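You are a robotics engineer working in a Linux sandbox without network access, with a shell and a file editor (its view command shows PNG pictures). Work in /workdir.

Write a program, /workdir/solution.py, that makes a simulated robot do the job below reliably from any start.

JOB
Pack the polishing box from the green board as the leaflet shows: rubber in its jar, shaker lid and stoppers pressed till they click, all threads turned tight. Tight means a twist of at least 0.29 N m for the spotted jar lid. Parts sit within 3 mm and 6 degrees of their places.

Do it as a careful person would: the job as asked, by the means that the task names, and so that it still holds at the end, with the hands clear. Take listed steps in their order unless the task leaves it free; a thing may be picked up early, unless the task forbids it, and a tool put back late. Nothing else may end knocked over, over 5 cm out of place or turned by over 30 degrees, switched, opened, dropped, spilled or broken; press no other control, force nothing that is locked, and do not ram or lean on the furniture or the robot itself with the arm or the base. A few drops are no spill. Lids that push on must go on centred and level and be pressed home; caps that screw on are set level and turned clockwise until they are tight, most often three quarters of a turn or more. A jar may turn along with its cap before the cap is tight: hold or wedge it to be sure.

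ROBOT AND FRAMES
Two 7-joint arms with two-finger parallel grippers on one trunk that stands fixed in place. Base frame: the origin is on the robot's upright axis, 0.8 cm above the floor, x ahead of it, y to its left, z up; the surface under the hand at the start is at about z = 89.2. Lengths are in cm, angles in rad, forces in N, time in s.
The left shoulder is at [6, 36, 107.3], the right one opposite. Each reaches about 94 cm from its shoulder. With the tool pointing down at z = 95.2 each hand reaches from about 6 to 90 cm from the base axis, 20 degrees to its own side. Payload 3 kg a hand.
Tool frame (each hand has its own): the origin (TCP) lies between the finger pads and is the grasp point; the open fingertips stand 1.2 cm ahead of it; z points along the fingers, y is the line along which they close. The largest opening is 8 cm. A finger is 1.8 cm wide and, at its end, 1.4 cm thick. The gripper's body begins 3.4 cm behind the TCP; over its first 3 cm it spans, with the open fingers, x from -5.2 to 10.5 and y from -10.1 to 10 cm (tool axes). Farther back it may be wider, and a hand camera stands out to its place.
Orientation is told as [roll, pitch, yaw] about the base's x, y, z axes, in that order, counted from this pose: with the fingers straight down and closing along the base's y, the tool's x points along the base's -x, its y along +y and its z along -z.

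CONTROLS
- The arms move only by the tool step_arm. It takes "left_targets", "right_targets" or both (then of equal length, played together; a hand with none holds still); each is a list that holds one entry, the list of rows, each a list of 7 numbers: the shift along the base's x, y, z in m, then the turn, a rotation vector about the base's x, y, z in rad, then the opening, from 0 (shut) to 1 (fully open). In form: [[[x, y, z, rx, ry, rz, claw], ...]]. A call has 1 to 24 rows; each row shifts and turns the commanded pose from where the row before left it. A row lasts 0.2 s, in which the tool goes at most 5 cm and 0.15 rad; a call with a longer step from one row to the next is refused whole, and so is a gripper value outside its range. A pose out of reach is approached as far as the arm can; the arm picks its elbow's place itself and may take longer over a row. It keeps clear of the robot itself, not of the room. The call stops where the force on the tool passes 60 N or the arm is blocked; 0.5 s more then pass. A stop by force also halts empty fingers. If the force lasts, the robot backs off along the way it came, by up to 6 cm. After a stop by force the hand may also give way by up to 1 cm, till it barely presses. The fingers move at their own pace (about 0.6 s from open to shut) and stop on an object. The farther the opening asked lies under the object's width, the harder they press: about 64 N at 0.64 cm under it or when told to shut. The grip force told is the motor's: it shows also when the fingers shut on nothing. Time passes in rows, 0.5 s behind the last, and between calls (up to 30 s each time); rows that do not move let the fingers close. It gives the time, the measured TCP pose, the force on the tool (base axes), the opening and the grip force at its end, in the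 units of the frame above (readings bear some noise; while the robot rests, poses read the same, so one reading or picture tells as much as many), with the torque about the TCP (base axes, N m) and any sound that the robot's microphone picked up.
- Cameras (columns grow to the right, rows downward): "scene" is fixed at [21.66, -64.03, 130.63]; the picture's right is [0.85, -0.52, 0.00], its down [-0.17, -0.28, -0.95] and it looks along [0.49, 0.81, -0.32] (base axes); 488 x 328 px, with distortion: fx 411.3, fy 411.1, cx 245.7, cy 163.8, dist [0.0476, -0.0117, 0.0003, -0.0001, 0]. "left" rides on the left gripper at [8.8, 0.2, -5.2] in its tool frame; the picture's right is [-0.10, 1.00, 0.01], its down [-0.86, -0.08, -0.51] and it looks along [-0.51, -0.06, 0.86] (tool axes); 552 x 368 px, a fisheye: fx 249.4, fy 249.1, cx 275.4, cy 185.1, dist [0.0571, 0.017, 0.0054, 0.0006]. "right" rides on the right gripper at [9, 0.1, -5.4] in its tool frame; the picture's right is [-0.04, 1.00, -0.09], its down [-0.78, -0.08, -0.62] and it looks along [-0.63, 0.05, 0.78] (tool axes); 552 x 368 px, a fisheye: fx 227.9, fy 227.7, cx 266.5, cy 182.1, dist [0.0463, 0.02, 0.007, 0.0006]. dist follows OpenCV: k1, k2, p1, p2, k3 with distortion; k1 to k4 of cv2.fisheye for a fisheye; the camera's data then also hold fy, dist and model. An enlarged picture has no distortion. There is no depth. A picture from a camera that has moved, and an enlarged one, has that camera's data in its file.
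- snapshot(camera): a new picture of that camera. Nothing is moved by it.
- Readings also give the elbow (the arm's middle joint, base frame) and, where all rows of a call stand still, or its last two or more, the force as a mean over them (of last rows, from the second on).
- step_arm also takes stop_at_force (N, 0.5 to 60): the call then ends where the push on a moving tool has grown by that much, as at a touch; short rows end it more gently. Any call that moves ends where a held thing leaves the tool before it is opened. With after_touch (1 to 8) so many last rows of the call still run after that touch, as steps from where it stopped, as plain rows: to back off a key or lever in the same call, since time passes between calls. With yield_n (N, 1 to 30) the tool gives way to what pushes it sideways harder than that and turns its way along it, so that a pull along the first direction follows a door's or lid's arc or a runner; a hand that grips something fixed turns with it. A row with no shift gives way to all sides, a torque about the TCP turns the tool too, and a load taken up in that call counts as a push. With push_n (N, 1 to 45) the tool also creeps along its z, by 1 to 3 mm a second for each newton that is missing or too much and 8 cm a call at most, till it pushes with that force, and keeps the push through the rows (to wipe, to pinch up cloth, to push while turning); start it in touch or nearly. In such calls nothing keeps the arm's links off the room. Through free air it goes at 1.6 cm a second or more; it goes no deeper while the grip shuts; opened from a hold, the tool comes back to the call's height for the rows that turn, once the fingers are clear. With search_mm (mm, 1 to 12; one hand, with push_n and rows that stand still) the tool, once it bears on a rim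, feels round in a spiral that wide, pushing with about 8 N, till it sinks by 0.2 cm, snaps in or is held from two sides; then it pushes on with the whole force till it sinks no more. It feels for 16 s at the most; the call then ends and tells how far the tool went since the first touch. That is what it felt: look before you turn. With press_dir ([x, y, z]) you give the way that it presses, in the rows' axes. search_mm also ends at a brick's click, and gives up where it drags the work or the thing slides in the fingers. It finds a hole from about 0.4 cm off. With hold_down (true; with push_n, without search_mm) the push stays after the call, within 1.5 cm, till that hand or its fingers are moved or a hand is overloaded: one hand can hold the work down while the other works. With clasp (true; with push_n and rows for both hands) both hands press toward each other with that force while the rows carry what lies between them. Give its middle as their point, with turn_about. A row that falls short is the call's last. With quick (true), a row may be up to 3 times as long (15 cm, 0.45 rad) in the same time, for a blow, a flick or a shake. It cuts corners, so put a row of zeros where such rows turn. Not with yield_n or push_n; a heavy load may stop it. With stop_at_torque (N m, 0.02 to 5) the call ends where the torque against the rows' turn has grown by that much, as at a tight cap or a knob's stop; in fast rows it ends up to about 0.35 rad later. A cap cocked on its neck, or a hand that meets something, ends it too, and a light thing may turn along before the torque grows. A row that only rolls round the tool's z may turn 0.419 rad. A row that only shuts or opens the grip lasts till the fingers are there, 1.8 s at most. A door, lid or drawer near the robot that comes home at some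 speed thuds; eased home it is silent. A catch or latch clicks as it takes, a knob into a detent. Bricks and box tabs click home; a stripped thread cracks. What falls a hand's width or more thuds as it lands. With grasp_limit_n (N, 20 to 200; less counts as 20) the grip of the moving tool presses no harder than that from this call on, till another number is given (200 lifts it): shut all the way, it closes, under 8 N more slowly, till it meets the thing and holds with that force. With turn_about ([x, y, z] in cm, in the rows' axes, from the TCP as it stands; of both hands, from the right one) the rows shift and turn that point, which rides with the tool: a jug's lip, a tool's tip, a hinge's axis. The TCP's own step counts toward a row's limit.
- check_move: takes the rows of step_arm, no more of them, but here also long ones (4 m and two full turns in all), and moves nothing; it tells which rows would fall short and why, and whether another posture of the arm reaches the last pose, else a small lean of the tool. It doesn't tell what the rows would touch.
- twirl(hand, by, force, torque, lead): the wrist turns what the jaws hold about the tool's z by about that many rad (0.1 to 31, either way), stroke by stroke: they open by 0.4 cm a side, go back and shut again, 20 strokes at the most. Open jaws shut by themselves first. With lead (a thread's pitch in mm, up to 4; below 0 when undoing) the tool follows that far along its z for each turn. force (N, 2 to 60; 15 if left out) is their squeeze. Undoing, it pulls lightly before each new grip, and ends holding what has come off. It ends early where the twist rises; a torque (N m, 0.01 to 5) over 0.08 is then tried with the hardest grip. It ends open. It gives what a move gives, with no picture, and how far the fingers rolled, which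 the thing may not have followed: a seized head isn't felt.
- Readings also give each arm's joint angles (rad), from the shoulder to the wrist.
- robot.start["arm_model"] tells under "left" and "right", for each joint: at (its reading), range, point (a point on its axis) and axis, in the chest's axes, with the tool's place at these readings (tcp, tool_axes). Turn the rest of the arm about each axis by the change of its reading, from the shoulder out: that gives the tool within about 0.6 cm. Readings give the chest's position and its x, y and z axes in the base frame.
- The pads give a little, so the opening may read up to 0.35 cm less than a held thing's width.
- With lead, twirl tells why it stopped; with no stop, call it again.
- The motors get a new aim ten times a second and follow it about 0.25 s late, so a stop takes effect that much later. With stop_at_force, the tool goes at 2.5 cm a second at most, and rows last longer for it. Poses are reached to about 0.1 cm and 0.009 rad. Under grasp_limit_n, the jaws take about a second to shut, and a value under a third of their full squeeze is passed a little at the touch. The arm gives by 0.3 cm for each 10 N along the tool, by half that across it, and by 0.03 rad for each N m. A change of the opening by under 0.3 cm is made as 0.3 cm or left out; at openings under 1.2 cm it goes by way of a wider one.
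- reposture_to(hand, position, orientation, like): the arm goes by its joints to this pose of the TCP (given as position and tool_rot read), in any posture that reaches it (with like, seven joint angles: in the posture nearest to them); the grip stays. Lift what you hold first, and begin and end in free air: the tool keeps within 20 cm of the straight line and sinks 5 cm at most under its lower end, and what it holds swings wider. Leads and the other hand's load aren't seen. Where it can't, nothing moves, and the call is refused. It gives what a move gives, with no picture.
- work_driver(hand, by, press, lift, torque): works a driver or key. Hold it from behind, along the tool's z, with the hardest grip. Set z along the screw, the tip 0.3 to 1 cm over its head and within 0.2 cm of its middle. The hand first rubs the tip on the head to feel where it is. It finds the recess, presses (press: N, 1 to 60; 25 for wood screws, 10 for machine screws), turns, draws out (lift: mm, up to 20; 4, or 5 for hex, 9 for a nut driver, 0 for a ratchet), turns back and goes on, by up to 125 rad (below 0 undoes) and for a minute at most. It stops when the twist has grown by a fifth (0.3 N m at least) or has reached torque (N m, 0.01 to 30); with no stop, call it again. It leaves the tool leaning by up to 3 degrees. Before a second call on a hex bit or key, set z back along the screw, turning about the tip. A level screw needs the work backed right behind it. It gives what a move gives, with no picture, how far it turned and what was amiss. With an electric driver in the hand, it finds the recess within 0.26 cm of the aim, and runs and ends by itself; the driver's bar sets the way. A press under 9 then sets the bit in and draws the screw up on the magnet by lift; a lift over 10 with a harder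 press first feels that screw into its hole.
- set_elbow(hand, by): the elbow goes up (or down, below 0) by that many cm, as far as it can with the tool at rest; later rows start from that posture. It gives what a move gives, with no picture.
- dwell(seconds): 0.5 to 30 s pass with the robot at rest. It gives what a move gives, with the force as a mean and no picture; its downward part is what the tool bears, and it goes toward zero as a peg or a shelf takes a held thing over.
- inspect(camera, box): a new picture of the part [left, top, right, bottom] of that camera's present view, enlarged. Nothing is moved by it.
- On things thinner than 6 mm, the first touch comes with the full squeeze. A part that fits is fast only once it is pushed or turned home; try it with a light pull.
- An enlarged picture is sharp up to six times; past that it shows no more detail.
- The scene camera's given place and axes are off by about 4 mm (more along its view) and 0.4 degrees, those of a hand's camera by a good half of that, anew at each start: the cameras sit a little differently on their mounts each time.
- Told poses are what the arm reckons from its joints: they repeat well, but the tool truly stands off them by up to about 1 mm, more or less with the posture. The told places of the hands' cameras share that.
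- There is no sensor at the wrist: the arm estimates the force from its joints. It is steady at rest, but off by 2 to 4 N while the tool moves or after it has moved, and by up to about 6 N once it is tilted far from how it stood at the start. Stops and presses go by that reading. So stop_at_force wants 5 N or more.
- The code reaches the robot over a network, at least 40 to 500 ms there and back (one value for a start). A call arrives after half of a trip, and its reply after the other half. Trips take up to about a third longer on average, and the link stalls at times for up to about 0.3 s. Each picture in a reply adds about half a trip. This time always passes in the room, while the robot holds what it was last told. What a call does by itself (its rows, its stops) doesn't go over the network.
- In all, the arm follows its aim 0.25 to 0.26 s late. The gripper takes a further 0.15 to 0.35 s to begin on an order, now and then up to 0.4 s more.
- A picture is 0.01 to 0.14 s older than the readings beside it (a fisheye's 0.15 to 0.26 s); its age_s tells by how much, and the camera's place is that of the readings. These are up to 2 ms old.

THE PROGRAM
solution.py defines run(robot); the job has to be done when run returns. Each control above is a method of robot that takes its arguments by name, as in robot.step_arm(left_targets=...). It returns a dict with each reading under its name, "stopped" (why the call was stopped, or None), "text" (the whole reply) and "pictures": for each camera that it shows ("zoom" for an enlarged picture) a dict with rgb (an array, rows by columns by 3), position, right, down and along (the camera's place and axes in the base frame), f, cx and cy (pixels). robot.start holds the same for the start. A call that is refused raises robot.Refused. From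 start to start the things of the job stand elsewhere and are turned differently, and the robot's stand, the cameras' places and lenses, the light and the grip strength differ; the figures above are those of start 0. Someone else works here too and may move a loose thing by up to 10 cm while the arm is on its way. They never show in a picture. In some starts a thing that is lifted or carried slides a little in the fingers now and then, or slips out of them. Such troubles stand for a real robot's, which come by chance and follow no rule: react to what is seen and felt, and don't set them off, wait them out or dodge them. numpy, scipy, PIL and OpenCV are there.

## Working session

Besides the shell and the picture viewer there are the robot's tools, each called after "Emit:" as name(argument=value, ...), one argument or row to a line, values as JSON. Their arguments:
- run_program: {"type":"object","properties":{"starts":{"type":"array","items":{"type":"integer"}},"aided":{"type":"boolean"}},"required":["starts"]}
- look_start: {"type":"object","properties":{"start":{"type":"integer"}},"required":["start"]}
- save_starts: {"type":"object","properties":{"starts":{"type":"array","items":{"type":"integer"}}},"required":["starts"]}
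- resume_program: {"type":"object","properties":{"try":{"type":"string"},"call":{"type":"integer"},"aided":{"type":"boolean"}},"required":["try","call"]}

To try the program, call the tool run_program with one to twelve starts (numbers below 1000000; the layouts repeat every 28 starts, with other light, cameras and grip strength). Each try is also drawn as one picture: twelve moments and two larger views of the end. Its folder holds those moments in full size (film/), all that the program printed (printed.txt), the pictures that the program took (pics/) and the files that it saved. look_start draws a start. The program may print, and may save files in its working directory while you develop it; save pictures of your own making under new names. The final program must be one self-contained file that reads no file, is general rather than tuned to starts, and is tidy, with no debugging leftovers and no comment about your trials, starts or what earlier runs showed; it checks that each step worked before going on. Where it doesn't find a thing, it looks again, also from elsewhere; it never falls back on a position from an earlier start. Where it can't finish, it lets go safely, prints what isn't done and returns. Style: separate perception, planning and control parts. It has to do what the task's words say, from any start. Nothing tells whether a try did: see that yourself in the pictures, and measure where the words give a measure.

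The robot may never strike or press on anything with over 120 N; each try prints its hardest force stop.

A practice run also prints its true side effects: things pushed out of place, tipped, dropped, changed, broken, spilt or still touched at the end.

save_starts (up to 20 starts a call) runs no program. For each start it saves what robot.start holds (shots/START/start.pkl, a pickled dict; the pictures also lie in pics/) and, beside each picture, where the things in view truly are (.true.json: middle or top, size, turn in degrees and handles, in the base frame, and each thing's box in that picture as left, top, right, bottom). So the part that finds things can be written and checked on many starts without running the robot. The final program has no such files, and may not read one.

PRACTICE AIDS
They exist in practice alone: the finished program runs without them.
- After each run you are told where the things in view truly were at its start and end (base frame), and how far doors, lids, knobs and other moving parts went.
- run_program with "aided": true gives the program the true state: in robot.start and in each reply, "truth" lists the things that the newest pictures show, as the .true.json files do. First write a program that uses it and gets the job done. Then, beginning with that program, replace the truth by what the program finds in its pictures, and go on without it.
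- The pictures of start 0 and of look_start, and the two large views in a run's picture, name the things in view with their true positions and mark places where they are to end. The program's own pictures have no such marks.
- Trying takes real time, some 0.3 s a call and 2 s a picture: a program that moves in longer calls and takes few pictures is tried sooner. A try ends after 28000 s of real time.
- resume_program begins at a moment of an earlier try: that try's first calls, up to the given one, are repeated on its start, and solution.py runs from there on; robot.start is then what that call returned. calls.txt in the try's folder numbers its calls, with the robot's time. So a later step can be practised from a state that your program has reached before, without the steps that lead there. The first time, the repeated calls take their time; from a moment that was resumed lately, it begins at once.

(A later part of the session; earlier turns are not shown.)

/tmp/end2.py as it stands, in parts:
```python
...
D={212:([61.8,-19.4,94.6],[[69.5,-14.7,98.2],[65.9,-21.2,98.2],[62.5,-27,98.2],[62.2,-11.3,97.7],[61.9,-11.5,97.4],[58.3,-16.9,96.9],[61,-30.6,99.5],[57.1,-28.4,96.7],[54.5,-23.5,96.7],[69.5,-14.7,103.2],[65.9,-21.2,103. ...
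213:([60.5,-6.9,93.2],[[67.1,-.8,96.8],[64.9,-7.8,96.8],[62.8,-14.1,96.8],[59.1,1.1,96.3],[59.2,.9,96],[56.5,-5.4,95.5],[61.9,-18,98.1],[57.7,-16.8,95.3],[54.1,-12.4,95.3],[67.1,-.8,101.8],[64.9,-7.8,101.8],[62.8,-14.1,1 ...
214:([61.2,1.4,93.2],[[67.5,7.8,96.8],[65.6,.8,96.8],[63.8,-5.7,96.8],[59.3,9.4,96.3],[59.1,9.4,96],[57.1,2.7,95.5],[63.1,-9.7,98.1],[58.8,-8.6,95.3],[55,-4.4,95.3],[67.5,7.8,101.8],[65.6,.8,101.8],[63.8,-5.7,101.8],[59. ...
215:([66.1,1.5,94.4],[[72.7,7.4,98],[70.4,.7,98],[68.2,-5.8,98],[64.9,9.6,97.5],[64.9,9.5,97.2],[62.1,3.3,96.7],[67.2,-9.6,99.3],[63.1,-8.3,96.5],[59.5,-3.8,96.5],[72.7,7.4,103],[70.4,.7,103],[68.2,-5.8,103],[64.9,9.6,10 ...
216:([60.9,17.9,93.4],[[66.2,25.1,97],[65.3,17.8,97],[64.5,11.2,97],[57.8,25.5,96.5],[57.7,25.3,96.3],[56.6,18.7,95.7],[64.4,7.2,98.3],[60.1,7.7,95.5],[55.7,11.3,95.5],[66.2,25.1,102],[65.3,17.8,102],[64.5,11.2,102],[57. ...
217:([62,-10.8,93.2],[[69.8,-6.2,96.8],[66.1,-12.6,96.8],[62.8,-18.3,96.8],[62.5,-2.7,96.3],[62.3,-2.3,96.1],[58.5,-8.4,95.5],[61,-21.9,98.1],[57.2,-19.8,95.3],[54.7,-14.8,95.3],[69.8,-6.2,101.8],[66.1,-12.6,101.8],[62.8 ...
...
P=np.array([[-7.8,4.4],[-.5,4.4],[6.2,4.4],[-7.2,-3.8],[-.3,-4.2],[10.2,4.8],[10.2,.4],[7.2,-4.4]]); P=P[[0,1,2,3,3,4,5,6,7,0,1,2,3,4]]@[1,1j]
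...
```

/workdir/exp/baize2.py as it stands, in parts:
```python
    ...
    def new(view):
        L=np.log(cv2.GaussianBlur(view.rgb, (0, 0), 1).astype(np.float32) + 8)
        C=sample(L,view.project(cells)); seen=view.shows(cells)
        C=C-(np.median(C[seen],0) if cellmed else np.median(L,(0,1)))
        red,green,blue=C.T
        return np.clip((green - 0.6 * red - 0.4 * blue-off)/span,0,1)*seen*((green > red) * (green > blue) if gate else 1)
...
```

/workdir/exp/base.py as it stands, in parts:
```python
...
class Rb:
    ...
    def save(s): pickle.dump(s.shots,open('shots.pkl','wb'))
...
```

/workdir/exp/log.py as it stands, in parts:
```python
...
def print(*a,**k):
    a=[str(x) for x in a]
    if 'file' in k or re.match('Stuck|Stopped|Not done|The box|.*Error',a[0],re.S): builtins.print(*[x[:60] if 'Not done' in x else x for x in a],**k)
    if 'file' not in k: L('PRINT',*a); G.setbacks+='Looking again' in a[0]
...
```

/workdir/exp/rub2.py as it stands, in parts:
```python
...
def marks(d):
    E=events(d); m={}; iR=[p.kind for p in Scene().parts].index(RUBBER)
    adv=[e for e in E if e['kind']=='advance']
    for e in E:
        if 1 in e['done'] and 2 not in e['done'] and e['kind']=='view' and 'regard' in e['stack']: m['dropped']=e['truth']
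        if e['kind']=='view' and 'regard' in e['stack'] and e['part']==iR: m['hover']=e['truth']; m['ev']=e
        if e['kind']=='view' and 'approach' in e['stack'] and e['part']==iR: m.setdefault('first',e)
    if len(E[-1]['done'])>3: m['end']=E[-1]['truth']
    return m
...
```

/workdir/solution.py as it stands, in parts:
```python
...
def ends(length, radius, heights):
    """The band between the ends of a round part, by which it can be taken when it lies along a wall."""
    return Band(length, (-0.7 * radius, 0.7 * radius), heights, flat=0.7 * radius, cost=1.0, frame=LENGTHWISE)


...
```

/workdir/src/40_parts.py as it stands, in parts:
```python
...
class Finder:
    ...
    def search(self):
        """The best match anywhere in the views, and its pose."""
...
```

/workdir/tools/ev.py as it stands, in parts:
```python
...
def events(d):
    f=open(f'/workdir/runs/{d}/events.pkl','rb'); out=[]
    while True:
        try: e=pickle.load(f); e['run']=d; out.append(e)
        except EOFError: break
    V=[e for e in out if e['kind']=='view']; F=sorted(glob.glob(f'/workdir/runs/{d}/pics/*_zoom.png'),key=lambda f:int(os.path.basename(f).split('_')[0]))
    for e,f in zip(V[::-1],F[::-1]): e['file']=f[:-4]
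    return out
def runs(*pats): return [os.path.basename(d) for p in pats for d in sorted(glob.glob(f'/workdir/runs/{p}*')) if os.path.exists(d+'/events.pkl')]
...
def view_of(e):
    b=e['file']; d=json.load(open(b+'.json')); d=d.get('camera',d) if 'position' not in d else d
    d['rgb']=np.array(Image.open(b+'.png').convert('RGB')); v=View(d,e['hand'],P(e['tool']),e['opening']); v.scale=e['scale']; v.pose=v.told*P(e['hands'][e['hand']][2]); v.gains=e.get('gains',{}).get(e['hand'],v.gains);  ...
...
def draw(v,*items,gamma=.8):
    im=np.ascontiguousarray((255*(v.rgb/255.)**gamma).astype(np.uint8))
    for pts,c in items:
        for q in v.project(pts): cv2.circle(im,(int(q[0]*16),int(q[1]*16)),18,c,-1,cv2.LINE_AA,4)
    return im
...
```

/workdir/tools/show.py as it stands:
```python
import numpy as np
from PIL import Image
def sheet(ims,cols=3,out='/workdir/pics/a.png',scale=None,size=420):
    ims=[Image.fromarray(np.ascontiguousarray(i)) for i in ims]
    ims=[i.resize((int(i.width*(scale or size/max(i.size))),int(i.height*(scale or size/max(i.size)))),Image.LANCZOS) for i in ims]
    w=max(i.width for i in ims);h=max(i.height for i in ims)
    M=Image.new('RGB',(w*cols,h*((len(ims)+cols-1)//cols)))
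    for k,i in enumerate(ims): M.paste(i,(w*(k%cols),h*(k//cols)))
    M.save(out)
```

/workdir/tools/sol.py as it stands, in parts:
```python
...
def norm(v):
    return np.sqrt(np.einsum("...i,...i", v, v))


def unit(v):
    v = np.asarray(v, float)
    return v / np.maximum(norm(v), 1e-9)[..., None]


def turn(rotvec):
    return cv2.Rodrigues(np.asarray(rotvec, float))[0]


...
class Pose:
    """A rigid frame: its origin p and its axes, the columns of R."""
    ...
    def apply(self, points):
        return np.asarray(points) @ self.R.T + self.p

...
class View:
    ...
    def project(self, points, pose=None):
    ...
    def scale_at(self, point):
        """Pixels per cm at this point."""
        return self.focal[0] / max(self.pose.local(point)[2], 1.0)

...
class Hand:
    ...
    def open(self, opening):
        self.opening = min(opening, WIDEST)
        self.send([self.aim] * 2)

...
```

```bash
cd /workdir && sed -i "s/'approach' in e\['stack'\]/'take' in e['stack']/; /matplotlib/d" exp/rub2.py && ./py exp/rub2.py 03 04 05 06; cat > /tmp/v.py <<'EOF'
from ev import *
ims=[]
for d in runs('064','061','060')[:6]:
    E=[e for e in events(d) if e['kind']=='view' and e['part']==10 and 'file' in e and ('take' in e['stack'] or 'regard' in e['stack'])]
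    for e in E[:2]+E[-1:]:
        v=view_of(e); t=e['truth']['rubber']; T=Pose(t['centre'],turn(np.radians(t['yaw'])*Z))
        im=draw(v,(T.apply(np.outer(np.linspace(-2.75,2.75,12),Z)),(0,255,0)),(T.apply(np.outer(np.linspace(0,1.95,6),Y)+2.4*Z),(0,255,255)),gamma=.55)
        c=v.project(T.p).astype(int); h=int(4.5*v.scale_at(T.p)); im=np.array(Image.fromarray(im).crop((c[0]-h,c[1]-h,c[0]+h,c[1]+h)).resize((280,280)))
        ims.append(im)
W=Image.new('RGB',(6*280,3*280))
for k,im in enumerate(ims[:18]): W.paste(Image.fromarray(im),(k%6*280,k//6*280))
W.save('pics/a.png')
EOF
./py /tmp/v.py
```

```text
91
[ 0.02  0.2  -0.01  0.17  0.04  0.14  0.05  0.14  0.55  0.08]
[0.09 0.1  0.14 0.1  0.13 0.09 0.13 0.11 1.32 0.37]
seen on table raw [0.24 0.31 0.33 0.36 0.44] 0.21978021978021978 debiased [0.11 0.16 0.21 0.25 0.32] 0.02197802197802198
dropped-jar raw [0.22 0.32 0.32 0.38 0.42] 0.24175824175824176 debiased [0.14 0.22 0.26 0.28 0.45] 0.04395604395604396
end-jar raw [0.2  0.22 0.32 0.36 0.41] 0.10989010989010989 debiased [0.13 0.19 0.24 0.25 0.33] 0.02197802197802198
end-place raw [0.19 0.29 0.34 0.38 0.44] 0.18681318681318682 debiased [0.15 0.22 0.27 0.29 0.33] 0.04395604395604396
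[0. 0. 0. 0. 0. 0. 0. 0. 0. 0. 0. 1. 2. 2. 2.]
```

View /workdir/pics/a.png

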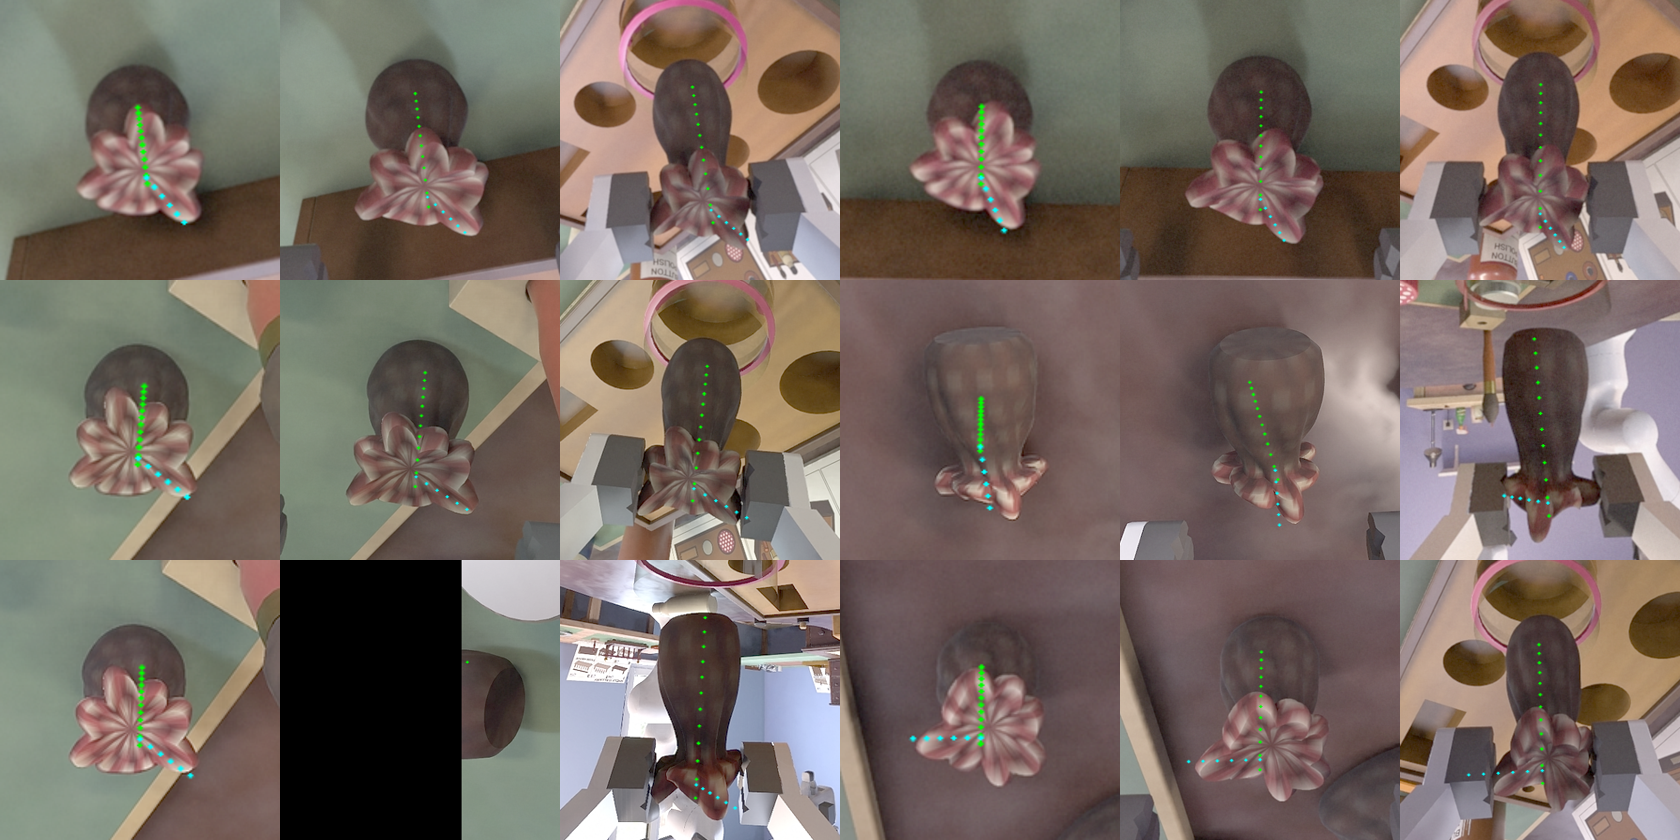

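```bash
cd /workdir && cat >> /tmp/end2.py <<'EOF'
RY=dict(zip(range(212,224),(168,-75,75,-99,164,31,-176,130,136,-15,-166,7)))
print('axis of the rubber')
for s,(B,E,Y) in D.items():
    E=np.array(E,float); q=E[:,:2]@[1,1j]; q[4]-=(.02+.2j)*np.exp(1j*np.radians(RY[s])); a,b=P-P[m].mean(),q-q[m].mean(); r=(b*a.conj())[m].sum(); r/=abs(r); e=abs(b-a*r)
    print(s,'from place %.1f from jar %.1f'%(10*e[4],10*abs(q[4]-q[3])))
EOF
python /tmp/end2.py | tail -13
cat > exp/rub3.py <<'EOF'
import sys; sys.path.insert(0,'exp')
from rub2 import *
B=np.array([.02,.2,0]); R=[]
for d in runs('03','04','05','06'):
    try: m=marks(d)
    except Exception as x: continue
    if not all(k in m and 'rubber' in m[k] for k in ('dropped','hover','end')): continue
    ax=lambda T:np.array(T['rubber']['centre'])-turn(np.radians(T['rubber']['yaw'])*Z)@B
    L=[l for l in open(f'runs/{d}/log.txt') if '< regard rubber' in l][-1]
    est=np.array(eval(re.search(r'\[.*?\]',L)[0])); tool=P(m['ev']['tool']); y=unit(tool.R[:,1]*[1,1,0]); F=np.c_[np.cross(y,-Z),y,Z]
    R.append([*(ax(m['hover'])-est)@F,*((ax(m['dropped'])-m['dropped']['jar']['centre'])@F)[:2],norm((ax(m['end'])-m['end']['jar']['centre'])[:2]),m['hover']['rubber']['tilt']])
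R=np.array(R); print(len(R),R.mean(0),R.std(0)); print(np.corrcoef(R.T)); print('resid',(R[:,3:5]-R[:,:2]).mean(0),(R[:,3:5]-R[:,:2]).std(0),np.corrcoef(norm(R[:,3:5]),R[:,5])[0,1])
EOF
./py exp/rub3.py; cat src/40_parts.py
```

```text
axis of the rubber
212 from place 1.8 from jar 2.4
213 from place 2.6 from jar 2.5
214 from place 0.6 from jar 0.7
215 from place 1.3 from jar 2.0
216 from place 1.3 from jar 0.3
217 from place 1.6 from jar 2.5
218 from place 1.0 from jar 1.4
219 from place 1.5 from jar 0.4
220 from place 1.0 from jar 0.6
221 from place 1.2 from jar 1.6
222 from place 0.7 from jar 1.0
223 from place 2.2 from jar 2.3
91 [-0.04  0.01  0.01 -0.03 -0.    0.15  1.65] [0.1  0.14 0.07 0.14 0.11 0.08 1.84]
[[ 1.    0.08 -0.07  0.37  0.2  -0.15 -0.07]
 [ 0.08  1.    0.16 -0.01  0.33  0.02  0.08]
 [-0.07  0.16  1.   -0.14  0.09  0.03 -0.19]
 [ 0.37 -0.01 -0.14  1.    0.14 -0.09  0.24]
 [ 0.2   0.33  0.09  0.14  1.    0.11  0.03]
 [-0.15  0.02  0.03 -0.09  0.11  1.    0.08]
 [-0.07  0.08 -0.19  0.24  0.03  0.08  1.  ]]
resid [ 0.01 -0.01] [0.14 0.15] 0.2358120296923571


def paint_map(view, paint):
    """How well each pixel agrees with a paint, from 0 to 1."""
    if paint not in view.maps:
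        soft = cv2.GaussianBlur((view.rgb * view.gains).astype(np.float32), (0, 0), 0.8)
        hue, saturation, value = cv2.split(cv2.cvtColor(soft, cv2.COLOR_RGB2HSV))
        hues, saturations, values = PAINTS[paint]
        value, values = value.clip(0, 255), (min(values[0], 230 * view.gains.mean()), values[1])
        off_hue = np.maximum(abs((hue - np.mean(hues) + 180) % 360 - 180) - np.ptp(hues) / 2, 0)
        misfit = ((np.radians(off_hue) * saturation / 0.07) ** 2
                  + ((saturation - saturation.clip(*saturations)) / 0.08) ** 2
                  + (np.log((value + 1) / (value.clip(*values) + 1)) / 0.25) ** 2)
        view.maps[paint] = np.exp(-misfit).astype(np.float32)
        if paint == "spotted":
            view.maps[paint] = np.minimum(2 * cv2.GaussianBlur(view.maps[paint], (0, 0), 0.3 * view.scale), 1)
        if paint in ("frill", "spotted"):
            view.maps[paint] *= speckle_map(view)
    return view.maps[paint]


def speckle_map(view):
    """How clearly the brightness round each pixel varies in all directions, from 0 to 1."""
    light = cv2.GaussianBlur(np.log(view.smooth[..., 0] + 10), (0, 0), 0.05 * view.scale)
    dx, dy = (cv2.Sobel(light, -1, *order, scale=view.scale / 8) for order in ((1, 0), (0, 1)))
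    xx, yy, xy = (cv2.GaussianBlur(product, (0, 0), 0.3 * view.scale) for product in (dx * dx, dy * dy, dx * dy))
    weakest = np.sqrt(abs(xx + yy - np.hypot(xx - yy, 2 * xy)) / 2)
    return np.clip((weakest - 0.13) / 0.17, 0, 1)


def fixed_edges(view, scene):
    """A mask of the edges of the board and the box in the view."""
    if "fixed" not in view.maps:
        edges = [(area, area.rim) for area in TERRACES + HOLES] + [(area, area.height) for area in TERRACES]
        points = np.vstack([scene.frame(area).apply(area.edge(z, 0.05)[0]) for area, z in edges])
        view.maps["fixed"] = view.stencil(points, 0.15)
    return view.maps["fixed"]


FAINT, LIKELY, SURE = 0.38, 0.5, 0.75


class Finder:
    """Finds one part in a set of views. Where it is expected, glare or shade may hide its paints."""

    def __init__(self, scene, part, views, expected=False):
        self.scene, self.part, self.views, self.expected = scene, part, views, expected
        self.kind, self.look = part.kind, part.kind.look

    def shown(self, view, points):
        return view.shows(points) & ~self.scene.hides(points, view.pose.p, self.part)

    def outline(self, view, pose):
        """The points and tangents of the outline that the view can show, and their share of it."""
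        points, tangents = self.look.outline(pose.local(view.pose.p), 0.06 * self.look.reach)
        points, tangents = pose.apply(points), tangents @ pose.R.T
        end_on = abs(np.sum(tangents * unit(points - view.pose.p), -1)) > 0.96
        seen = self.shown(view, points) & ~end_on & (sample(fixed_edges(view, self.scene), view.project(points)) == 0)
        return points[seen], tangents[seen], seen.sum() / max(len(seen), 1)

    def paint_votes(self, view, pose, shifts, thorough=False):
        """How well the part's paints show in the view, for each shift of it."""
        look, eye = self.look, pose.local(view.pose.p)
        points, paints = look.skin[look.dabs], look.paints[look.dabs]
        weights = np.maximum(np.sum(unit(eye - points) * look.normals[look.dabs], -1) - 0.2, 0)
        weights[weights > 0] *= ~look.hides(points[weights > 0], eye)
        if thorough:
            weights *= self.shown(view, pose.apply(points))
        votes, shares = [np.full(len(shifts), 0.3)], [0.01]
        for paint in set(paints[weights > 0]):
            these = (paints == paint) & (weights > 0)
            found = sample(paint_map(view, paint), view.project(pose.apply(points[these]) + shifts[:, None]))
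            votes.append(found @ weights[these] / weights[these].sum())
            shares.append(weights[these].sum() ** 0.7)
        return (np.exp(np.average(np.log(np.array(votes) + 0.15), 0, shares)) - 0.15).clip(0)

    def match(self, pose):
        """How well the views show the part's outline and paints at this pose, from 0 to 1."""
        scores, shares = [0.0], [0.1 * np.clip(len(self.views), 1, 3)]
        for view in self.views:
            points, tangents, share = self.outline(view, pose)
            if len(points) > 5:
                edges = edge_equations(view, points, tangents, 1.5 + 0.12 * view.scale_at(pose.p))[2].mean()
                paints = self.paint_votes(view, pose, np.zeros((1, 3)), True)[0]
                if self.expected:
                    paints = 0.4 + 0.6 * paints
                elif self.kind is RUBBER:
                    edges *= self.ends_there(view, pose)
                scores.append(edges * np.sqrt(paints))
                shares.append(share)
        return np.average(scores, weights=shares) / self.kind.clarity

    @staticmethod
    def ends_there(view, pose):
        """Near 1 if no frill shows round the rubber's own, as it would for a larger rubber."""
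        top = pose.apply(2.2 * Z)
        rings = np.vstack([radius * level(np.arange(32) * np.pi / 16)[:, :2] for radius in (2.3, 2.6, 2.9)])
        pixels = view.project(top) + view.scale_at(top) * rings
        outside = sample(view.stencil(pose.apply(RUBBER.look.skin), 0.4), pixels) == 0
        beyond = np.mean(outside & (sample(paint_map(view, "frill"), pixels) > 0.8))
        return np.clip((0.2 - beyond) / 0.15, 0, 1)

    def fit(self, prior, spread, frame=np.eye(3), reaches=(0.5, 0.35, 0.25, 0.15, 0.1, 0.1)):
        """Fits the outline; spread tells how far it may shift and turn along the frame's axes."""
        pose, axes = prior, np.kron(np.eye(2), frame)
        stiffness = axes / np.square(spread) @ axes.T
        for reach in reaches:
            system, pull = stiffness.copy(), stiffness @ np.r_[prior.p - pose.p, rotvec_of(prior.R @ pose.R.T)]
            for view in self.views:
                points, tangents, _ = self.outline(view, pose)
                if len(points) > 5:
                    scale = view.scale_at(pose.p)
                    slopes, misfit, weight = edge_equations(view, points, tangents, 1.2 + reach * scale)
                    rows = np.c_[slopes, np.cross(points - pose.p, slopes)]
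                    weight = 0.2 * weight / (0.4 + 0.025 * scale) ** 2
                    system, pull = system + rows.T * weight @ rows, pull + rows.T @ (weight * misfit)
            change = np.linalg.solve(system, pull)
            pose = pose.turned(turn(change[3:])).shifted(change[:3])
        return pose

    def search(self):
        """The best match anywhere in the views, and its pose."""
        spots = self.footings()
        sources = [(self.seat_guesses(), len(HOLES))]
        sources += [(self.guesses(rest, spots), 4 if len(self.headings(rest)) == 1 else 1) for rest in self.kind.rests]
        best = 0.0, None
        for count, enough in ((2, 0.8), (4, 0.75), (8, 0.65), (16, 0)):
            guesses = [guess for source, share in sources for guess in itertools.islice(source, count * share)]
            guesses.sort(key=lambda guess: -guess[0])
            poses = (pose for votes, pose in guesses if votes > max(0.35 * self.kind.clarity, 0.7 * guesses[0][0]))
            for pose in itertools.islice(filter(self.has_room, poses), 4):
                views = [view for view in self.views if view.frames(pose.p)]
                score, pose = Finder(self.scene, self.part, views).refine(pose)
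                if score > best[0] and self.has_room(pose):
                    best = score, pose
            if best[0] > enough:
                break
        return best

    def footings(self):
        """Points that a part can stand on; near a step in the ground, on both of its levels."""
        places = grid(steps(-56, 56, 0.35), steps(-38, 32, 0.35))
        floors = [(BOARD, TABLE, places[~BOARD.covers(1.08 * places)])]
        floors += [(area, area.height, places[area.covers(places - np.sign(places - area.centre))])
                   for area in (BOARD, *RACKS, INSET)]
        spots = np.vstack([self.scene.frame(area).apply(np.insert(these, 2, z, 1)) for area, z, these in floors])
        if self.scene.leaflet is not None:
            spots = spots[~LEAFLET.contains(self.scene.leaflet.local(spots + Z))]
        return spots[np.sum([view.frames(spots + Z) for view in self.views], 0) >= min(2, len(self.views))]

    @cached_property
    def marks(self):
        """For each view, how much of the part's paints, and of unexplained edges, lies round each pixel."""
        def around(image, size):
            window = (int(size) | 1,) * 2
            return cv2.blur(cv2.blur(image.astype(np.float32), window), window).clip(0)

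        maps, extent = [], norm(self.look.skin[self.look.dabs].std(0))
        known = np.vstack([part.pose.apply(part.kind.look.skin) for part in self.scene.others(self.part)] + [-Z])
        for view in self.views:
            free = 1 - view.stencil(known, 0.3)
            edges = edge_map(view, 1).max(0) / 255 * free * (1 - cv2.dilate(fixed_edges(view, self.scene), disc(1)))
            paints = [around(paint_map(view, paint) * free, 1.8 * extent * view.scale) + 0.005
                      for paint in set(self.look.paints[self.look.dabs])]
            maps.append(np.sqrt(np.max(paints, 0) * np.min(paints, 0)).clip(0, 0.3)
                        * around(edges ** 2, 1.8 * extent * view.scale).clip(0, 0.08))
        return maps

    def headings(self, rest):
        """The headings worth trying for the part when it rests so."""
        if isinstance(self.look, Brick):
            return np.arange(12) * np.pi / 12
        return [0] if abs(rest[2, 2]) > 0.99 else steps(0, 2 * np.pi, min(1.2 / self.look.reach, 0.5))[1:]

    def guesses(self, rest, spots):
        """The best rough pose in each patch of the ground, likeliest patch first, with its votes."""
        centres = spots + self.kind.shape.lift(rest) * Z
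        middles = centres + (self.look.skin[self.look.dabs].mean(0) @ rest[2]) * Z
        seen = np.array([view.frames(middles) for view in self.views])
        marks = np.array([sample(marks, view.project(middles)) for view, marks in zip(self.views, self.marks)])
        hints = (marks ** 0.25 * seen).sum(0) / (seen.sum(0) + 0.5)
        likely = np.argsort(-hints)[:np.sum(hints > 0.5 * hints.max())]
        while len(likely):
            patch = (abs(centres[likely] - centres[likely[0]]) < (3.5 if len(self.headings(rest)) == 1 else 2.2)).all(1)
            yield self.best_guess(rest, centres[likely[patch]])
            likely = likely[~patch]

    def best_guess(self, rest, centres):
        """The votes and the rough pose for the part resting so, with its middle at one of these neighbouring points."""
        poses = [Pose(centres[0], turn(heading * Z) @ rest) for heading in self.headings(rest)]
        votes = np.array([self.votes(pose, centres - centres[0]) for pose in poses])
        which, where = np.unravel_index(votes.argmax(), votes.shape)
        return votes.max(), Pose(centres[where], poses[which].R)

    def seat_guesses(self):
        """The part standing in each hole, and seated or lying on each of its hosts, with the votes for that."""
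        middle = self.kind.shape.height / 2
        poses = [self.scene.frame(hole) * Pose([*hole.centre, hole.height + middle]) for hole in HOLES]
        for pose in poses + [self.scene.box * step.place for step in self.hosted]:
            yield self.votes(pose, np.zeros((1, 3)))[0], pose
        for step, rest in itertools.product(self.hosted, self.kind.rests):
            top = next(done.top for done in self.scene.done if done.kind is step.host)
            offsets = grid(steps(-0.7, 0.7, 0.35), steps(-0.7, 0.7, 0.35), [self.kind.shape.lift(rest)])
            yield self.best_guess(rest, self.scene.box.apply(offsets + [*top.centre, top.height]))

    @cached_property
    def hosted(self):
        """The open steps that put such a part on one that is packed."""
        hosts = [step.kind for step in self.scene.done]
        return [step for step in self.scene.pending(STEPS) if step.kind is self.kind and step.host in hosts]

    def votes(self, pose, shifts):
        """A quick, lenient match for each shift of the pose."""
        votes = [np.zeros(len(shifts))]
        for view in self.views:
            if view.frames(pose.p):
                points, tangents = self.look.outline(pose.local(view.pose.p), 0.14 * self.look.reach)
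                votes.append(edge_votes(view, pose.apply(points), tangents @ pose.R.T, shifts, 0.25)
                             * np.sqrt(self.paint_votes(view, pose, shifts)))
        return np.sum(votes, 0) / (len(votes) - 0.7)

    def refine(self, pose):
        """The match and exact pose near this one: resting flat, or aslant over a step in the ground."""
        loose = (1, 1, 0.6, 0.3, 0.3, 0.3)
        slants = [self.fit(pose, loose, reaches=(0.6, 0.5, 0.4, 0.3, 0.2, 0.15, 0.1))]
        flats = [self.fit(self.laid_flat(start), (1, 1, 0.03, 0.002, 0.002, 0.3)) for start in (pose, slants[0])]
        skin = slants[0].apply(self.kind.shape.skin[::10])
        ground = self.scene.ground(skin)
        uneven = np.ptp(ground) > 0.1
        if uneven:
            uphill = unit((ground - ground.mean()) @ skin * [1, 1, 0])
            slants.append(self.fit(Pose(slants[0].p, turn(0.35 * np.cross(uphill, Z)) @ flats[1].R), loose))
        scored = [(self.match(pose) * (1.0 if self.is_stable(pose) else 0.75), pose) for pose in flats]
        scored += [(self.match(pose) * (0.9 if uneven and self.is_stable(pose) else 0.7), pose) for pose in slants]
        score, pose = max(scored, key=lambda pair: pair[0])
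        return score, self.way_round(pose) if self.kind is JAR and abs(pose.axis[2]) < 0.5 else pose

    def way_round(self, pose):
        """The jar's red ring looks the same from both ends; the faint outline of its glass tells how it lies."""
        def glass(pose, view):
            points, tangents = JAR.shape.outline(pose.local(view.pose.p), 0.25)
            weights = edge_equations(view, pose.apply(points), tangents @ pose.R.T, 1.5 + 0.12 * view.scale)[2]
            return np.mean(weights * self.shown(view, pose.apply(points)))

        twin = pose * Pose(2 * JAR.look.skin.mean(0), turn(np.pi * X))
        return max(pose, twin, key=lambda choice: sum(glass(choice, view) for view in self.views))

    def recheck(self):
        """The part's exact pose, from views taken on the way to it; None if it has gone from its spot."""
        known = self.part.pose
        clear = [view for view in self.views if self.outline(view, known)[2] > 0.25]
        if not clear:
            return known
        score, pose = self.refine(known)
        if len(clear) > 1:
            rival = Finder(self.scene, self.part, clear).search()
            score, pose = rival if rival[0] > score + 0.12 else (score, pose)
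        latest = Finder(self.scene, self.part, clear[-1:], True).match(pose)
        return pose if min(score, 1.5 * latest) > FAINT and pose.is_near(known, 1.5, np.pi) else None

    def shows_down(self, depth, least=LIKELY):
        """Whether the views show the part down in its seat, not missing or caught on the rim, by depth higher."""
        pose = self.part.pose
        if self.kind.soft:
            return np.mean([self.paint_votes(view, pose, np.zeros((1, 3))) for view in self.views]) > 0.3
        play = (0.1, 0.1, 0.1, 0.02, 0.02, 0.02)
        seated, caught = (self.match(self.fit(pose.shifted(rise * Z), play)) for rise in (0, depth))
        return seated > max(caught, least)

    def in_hand(self, held, bumped):
        """The part's pose in the frame of the tool that holds it.

        It may have slid or swung from held, the more likely so if it has bumped into something.
        """
        tool = self.views[0].tool
        if self.kind.soft or (not bumped and self.outline(self.views[0], tool * held)[2] < 0.3):
            return held
        fits = [(max(self.match(tool * held), FAINT - 0.1) + (0 if bumped else 0.15), tool * held)]
        for slide in (0, 0.4, 0.8, -0.4):
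            pose = self.fit((tool * held).shifted(-slide * Z), (0.003, 0.003, 0.2, 0.001, 0.001, 0.001))
            fits.append((self.match(pose) - 0.1 * abs(slide), pose))
        for swings, slides, give in (((0,), (0, 0.5), 0.004), ((-0.2, 0, 0.2), (0, 0.6), 0.1),
                                     ((-0.9, -0.65, -0.4, 0.4, 0.65, 0.9), (0.3,), 0.1)):
            if max(score for score, _ in fits) < 0.9:
                for swing, slide in itertools.product(swings, slides):
                    guess = (tool * held.turned(turn(swing * Y), PAD_MIDDLE * Z)).shifted(-slide * Z)
                    pose = self.fit(guess, (0.15, 0.05, 0.15, 0.004, give, 0.004), tool.R)
                    fits.append((self.match(pose) - 0.15 - 0.1 * (abs(swing) + slide) - give / 2, pose))
        return tool.inverse() * max(fits, key=lambda fit: fit[0])[1]

    def is_hosted(self, pose):
        return any(self.scene.is_seated(step, pose) for step in self.hosted)

    def is_stable(self, pose):
        """Whether the part rests on its host, or on the ground all round its middle without sinking into it."""
        if self.is_hosted(pose):
            return True
        skin = pose.apply(self.kind.shape.skin[::3])
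        outward = 0.2 * unit((skin - pose.p) * [1, 1, 0])
        grounds = np.array([self.scene.ground(skin + shift) for shift in (-outward, outward)])
        feet = skin[skin[:, 2] < grounds.max(0) + 0.22] - pose.p
        return (len(feet) > 0 and (skin[:, 2] < grounds.min(0) - 0.3).mean() < 0.01
                and (feet @ level(np.arange(16) * np.pi / 8).T).max(0).min() > -0.15)

    def laid_flat(self, pose):
        """The nearest pose in which the part rests on level ground or on its host."""
        shape, up = self.kind.shape, pose.R[2]
        if isinstance(shape, Brick):
            ups = np.vstack([np.eye(3), -np.eye(3)])
        else:
            ups = np.array([rest[2, 2] * Z + norm(rest[2, :2]) * unit(up * [1, 1, 0]) for rest in self.kind.rests])
        axes = shortest_turn(pose.R @ ups[(ups @ up).argmax()], Z) @ pose.R
        if self.is_hosted(pose):
            return Pose(pose.p, axes)
        heights = np.unique(self.scene.ground(pose.apply(shape.skin[::20]))) + shape.lift(axes)
        return Pose([*pose.p[:2], heights[abs(heights - pose.p[2]).argmin()]], axes)

    def has_room(self, pose):
        """Whether the part can lie so without reaching into the box or another thing."""
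        points = pose.apply(0.8 * self.kind.shape.skin[::20])
        taken = points[:, 2] < self.scene.ground(points) - 1.2
        for shape, other in self.scene.solids(self.part):
            taken |= shape.contains(other.local(points))
        return taken.mean() < 0.08 or self.is_hosted(pose)


def sighted_place(scene, seat, view):
    """The seat's pose as this view shows the box, which takes a view from well above, or the part that it lies on."""
    if seat.step is None:
        return seat.pose
    box, match = fit_frame(scene, scene.box, box_edges(scene, 0.15), view)
    steep = scene.box.local(view.pose.p)[2] > DECK + (12 if seat.step.host else 5)
    place = (box if steep and match > 0.4 else scene.box) * seat.step.place
    for host in (part for part in scene.parts if part.kind is seat.step.host):
        finder = Finder(scene, host, [view], True)
        pose = finder.fit(Pose([*place.p[:2], host.pose.p[2]], host.pose.R), (0.08, 0.08, 0.01, 0.001, 0.001, 0.001))
        if finder.match(pose) > LIKELY and norm((pose.p - place.p)[:2]) < 0.28:
            place = Pose([*pose.p[:2], place.p[2]], place.R)
    return place
```

```bash
cd /workdir && cmp solution.py runs/065_start223/solution.py && cmp solution.py bak/final_v5.py && echo "solution.py is the tried file"; sed -n 1,30p solution.py; grep -nE "#" solution.py | grep -v "=====" | cut -c1-130; ./py - <<'EOF'
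from PIL import Image, ImageDraw
import glob
W=Image.new('RGB',(4*488,3*328))
for k,s in enumerate(range(212,224)):
    im=Image.open(sorted(glob.glob(f'runs/065_start{s}/film/*'))[-1]).convert('RGB').resize((488,328)); ImageDraw.Draw(im).text((4,4),str(s),fill='yellow')
    W.paste(im,(k%4*488,k//4*328))
W.save('pics/ends.png')
EOF
```

```text
solution.py is the tried file
"""Packs the polishing box in the order that its leaflet shows.

The file has five parts: geometry, the shapes of the kit, perception, planning and control.
Lengths are in cm, angles in rad, forces in N.
"""
import itertools
import re
from contextlib import suppress
from dataclasses import dataclass, replace
from functools import cache, cached_property

import cv2
import numpy as np
from scipy import ndimage, optimize
from scipy.spatial import KDTree
from scipy.spatial.transform import Rotation


# ======================================================================================
# Geometry
# ======================================================================================

X, Y, Z = np.eye(3)


def norm(v):
    return np.sqrt(np.einsum("...i,...i", v, v))


def unit(v):
20:# Geometry
121:# Shapes
301:# The hand, as boxes in the tool's frame, and the forearm, as balls: how far each lies behind
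302:# the wrist and toward the robot's middle, and its radius.
348:# The box and the board. Places are given in the box's frame: the origin lies under its
349:# middle on the board, x runs along the row of bottles toward the brush, y from the front
350:# to that row. The board's frame is the box's as it stands at first.
396:# The loose parts. A part's own z points up when it is packed. Paints are ranges of hue
397:# (degrees), saturation and brightness, in a light that gives paper the tint PAPER and the
398:# baize the brightness BAIZE_BRIGHTNESS.
679:# Perception
1350:# Planning
1956:# Control
```

View /workdir/pics/ends.png

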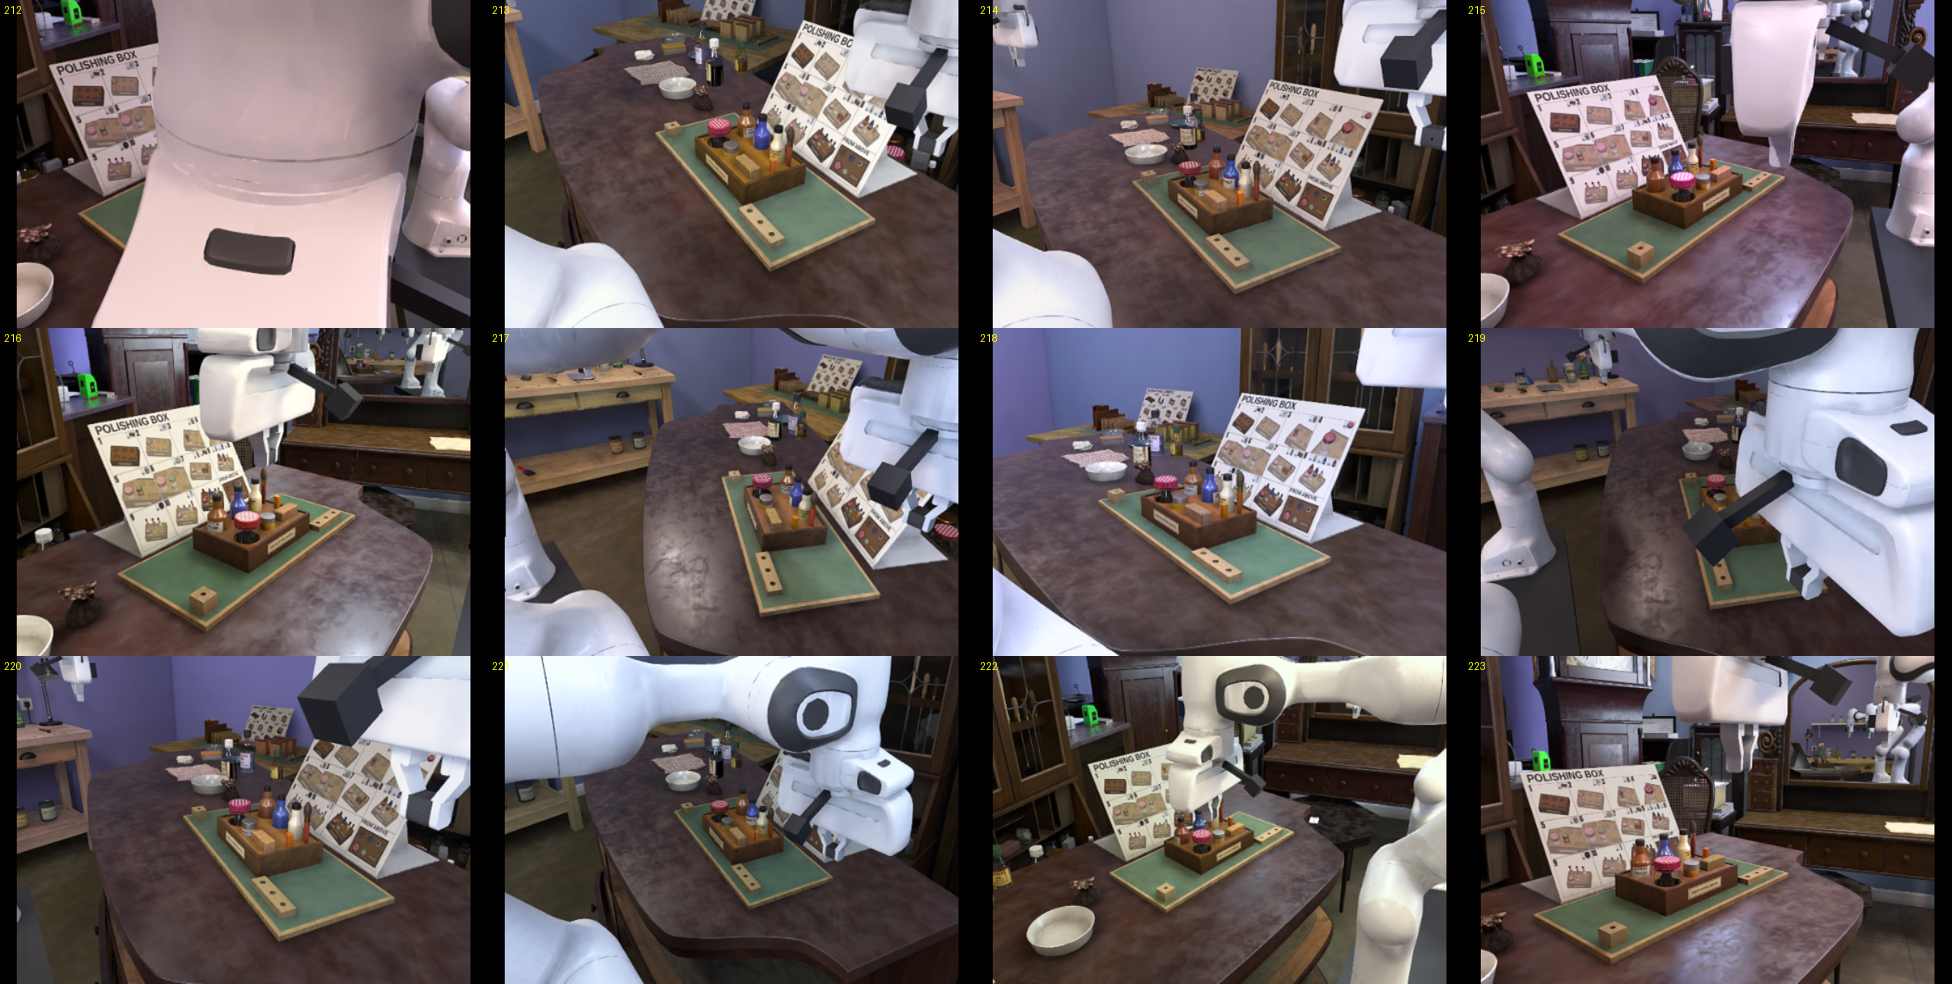

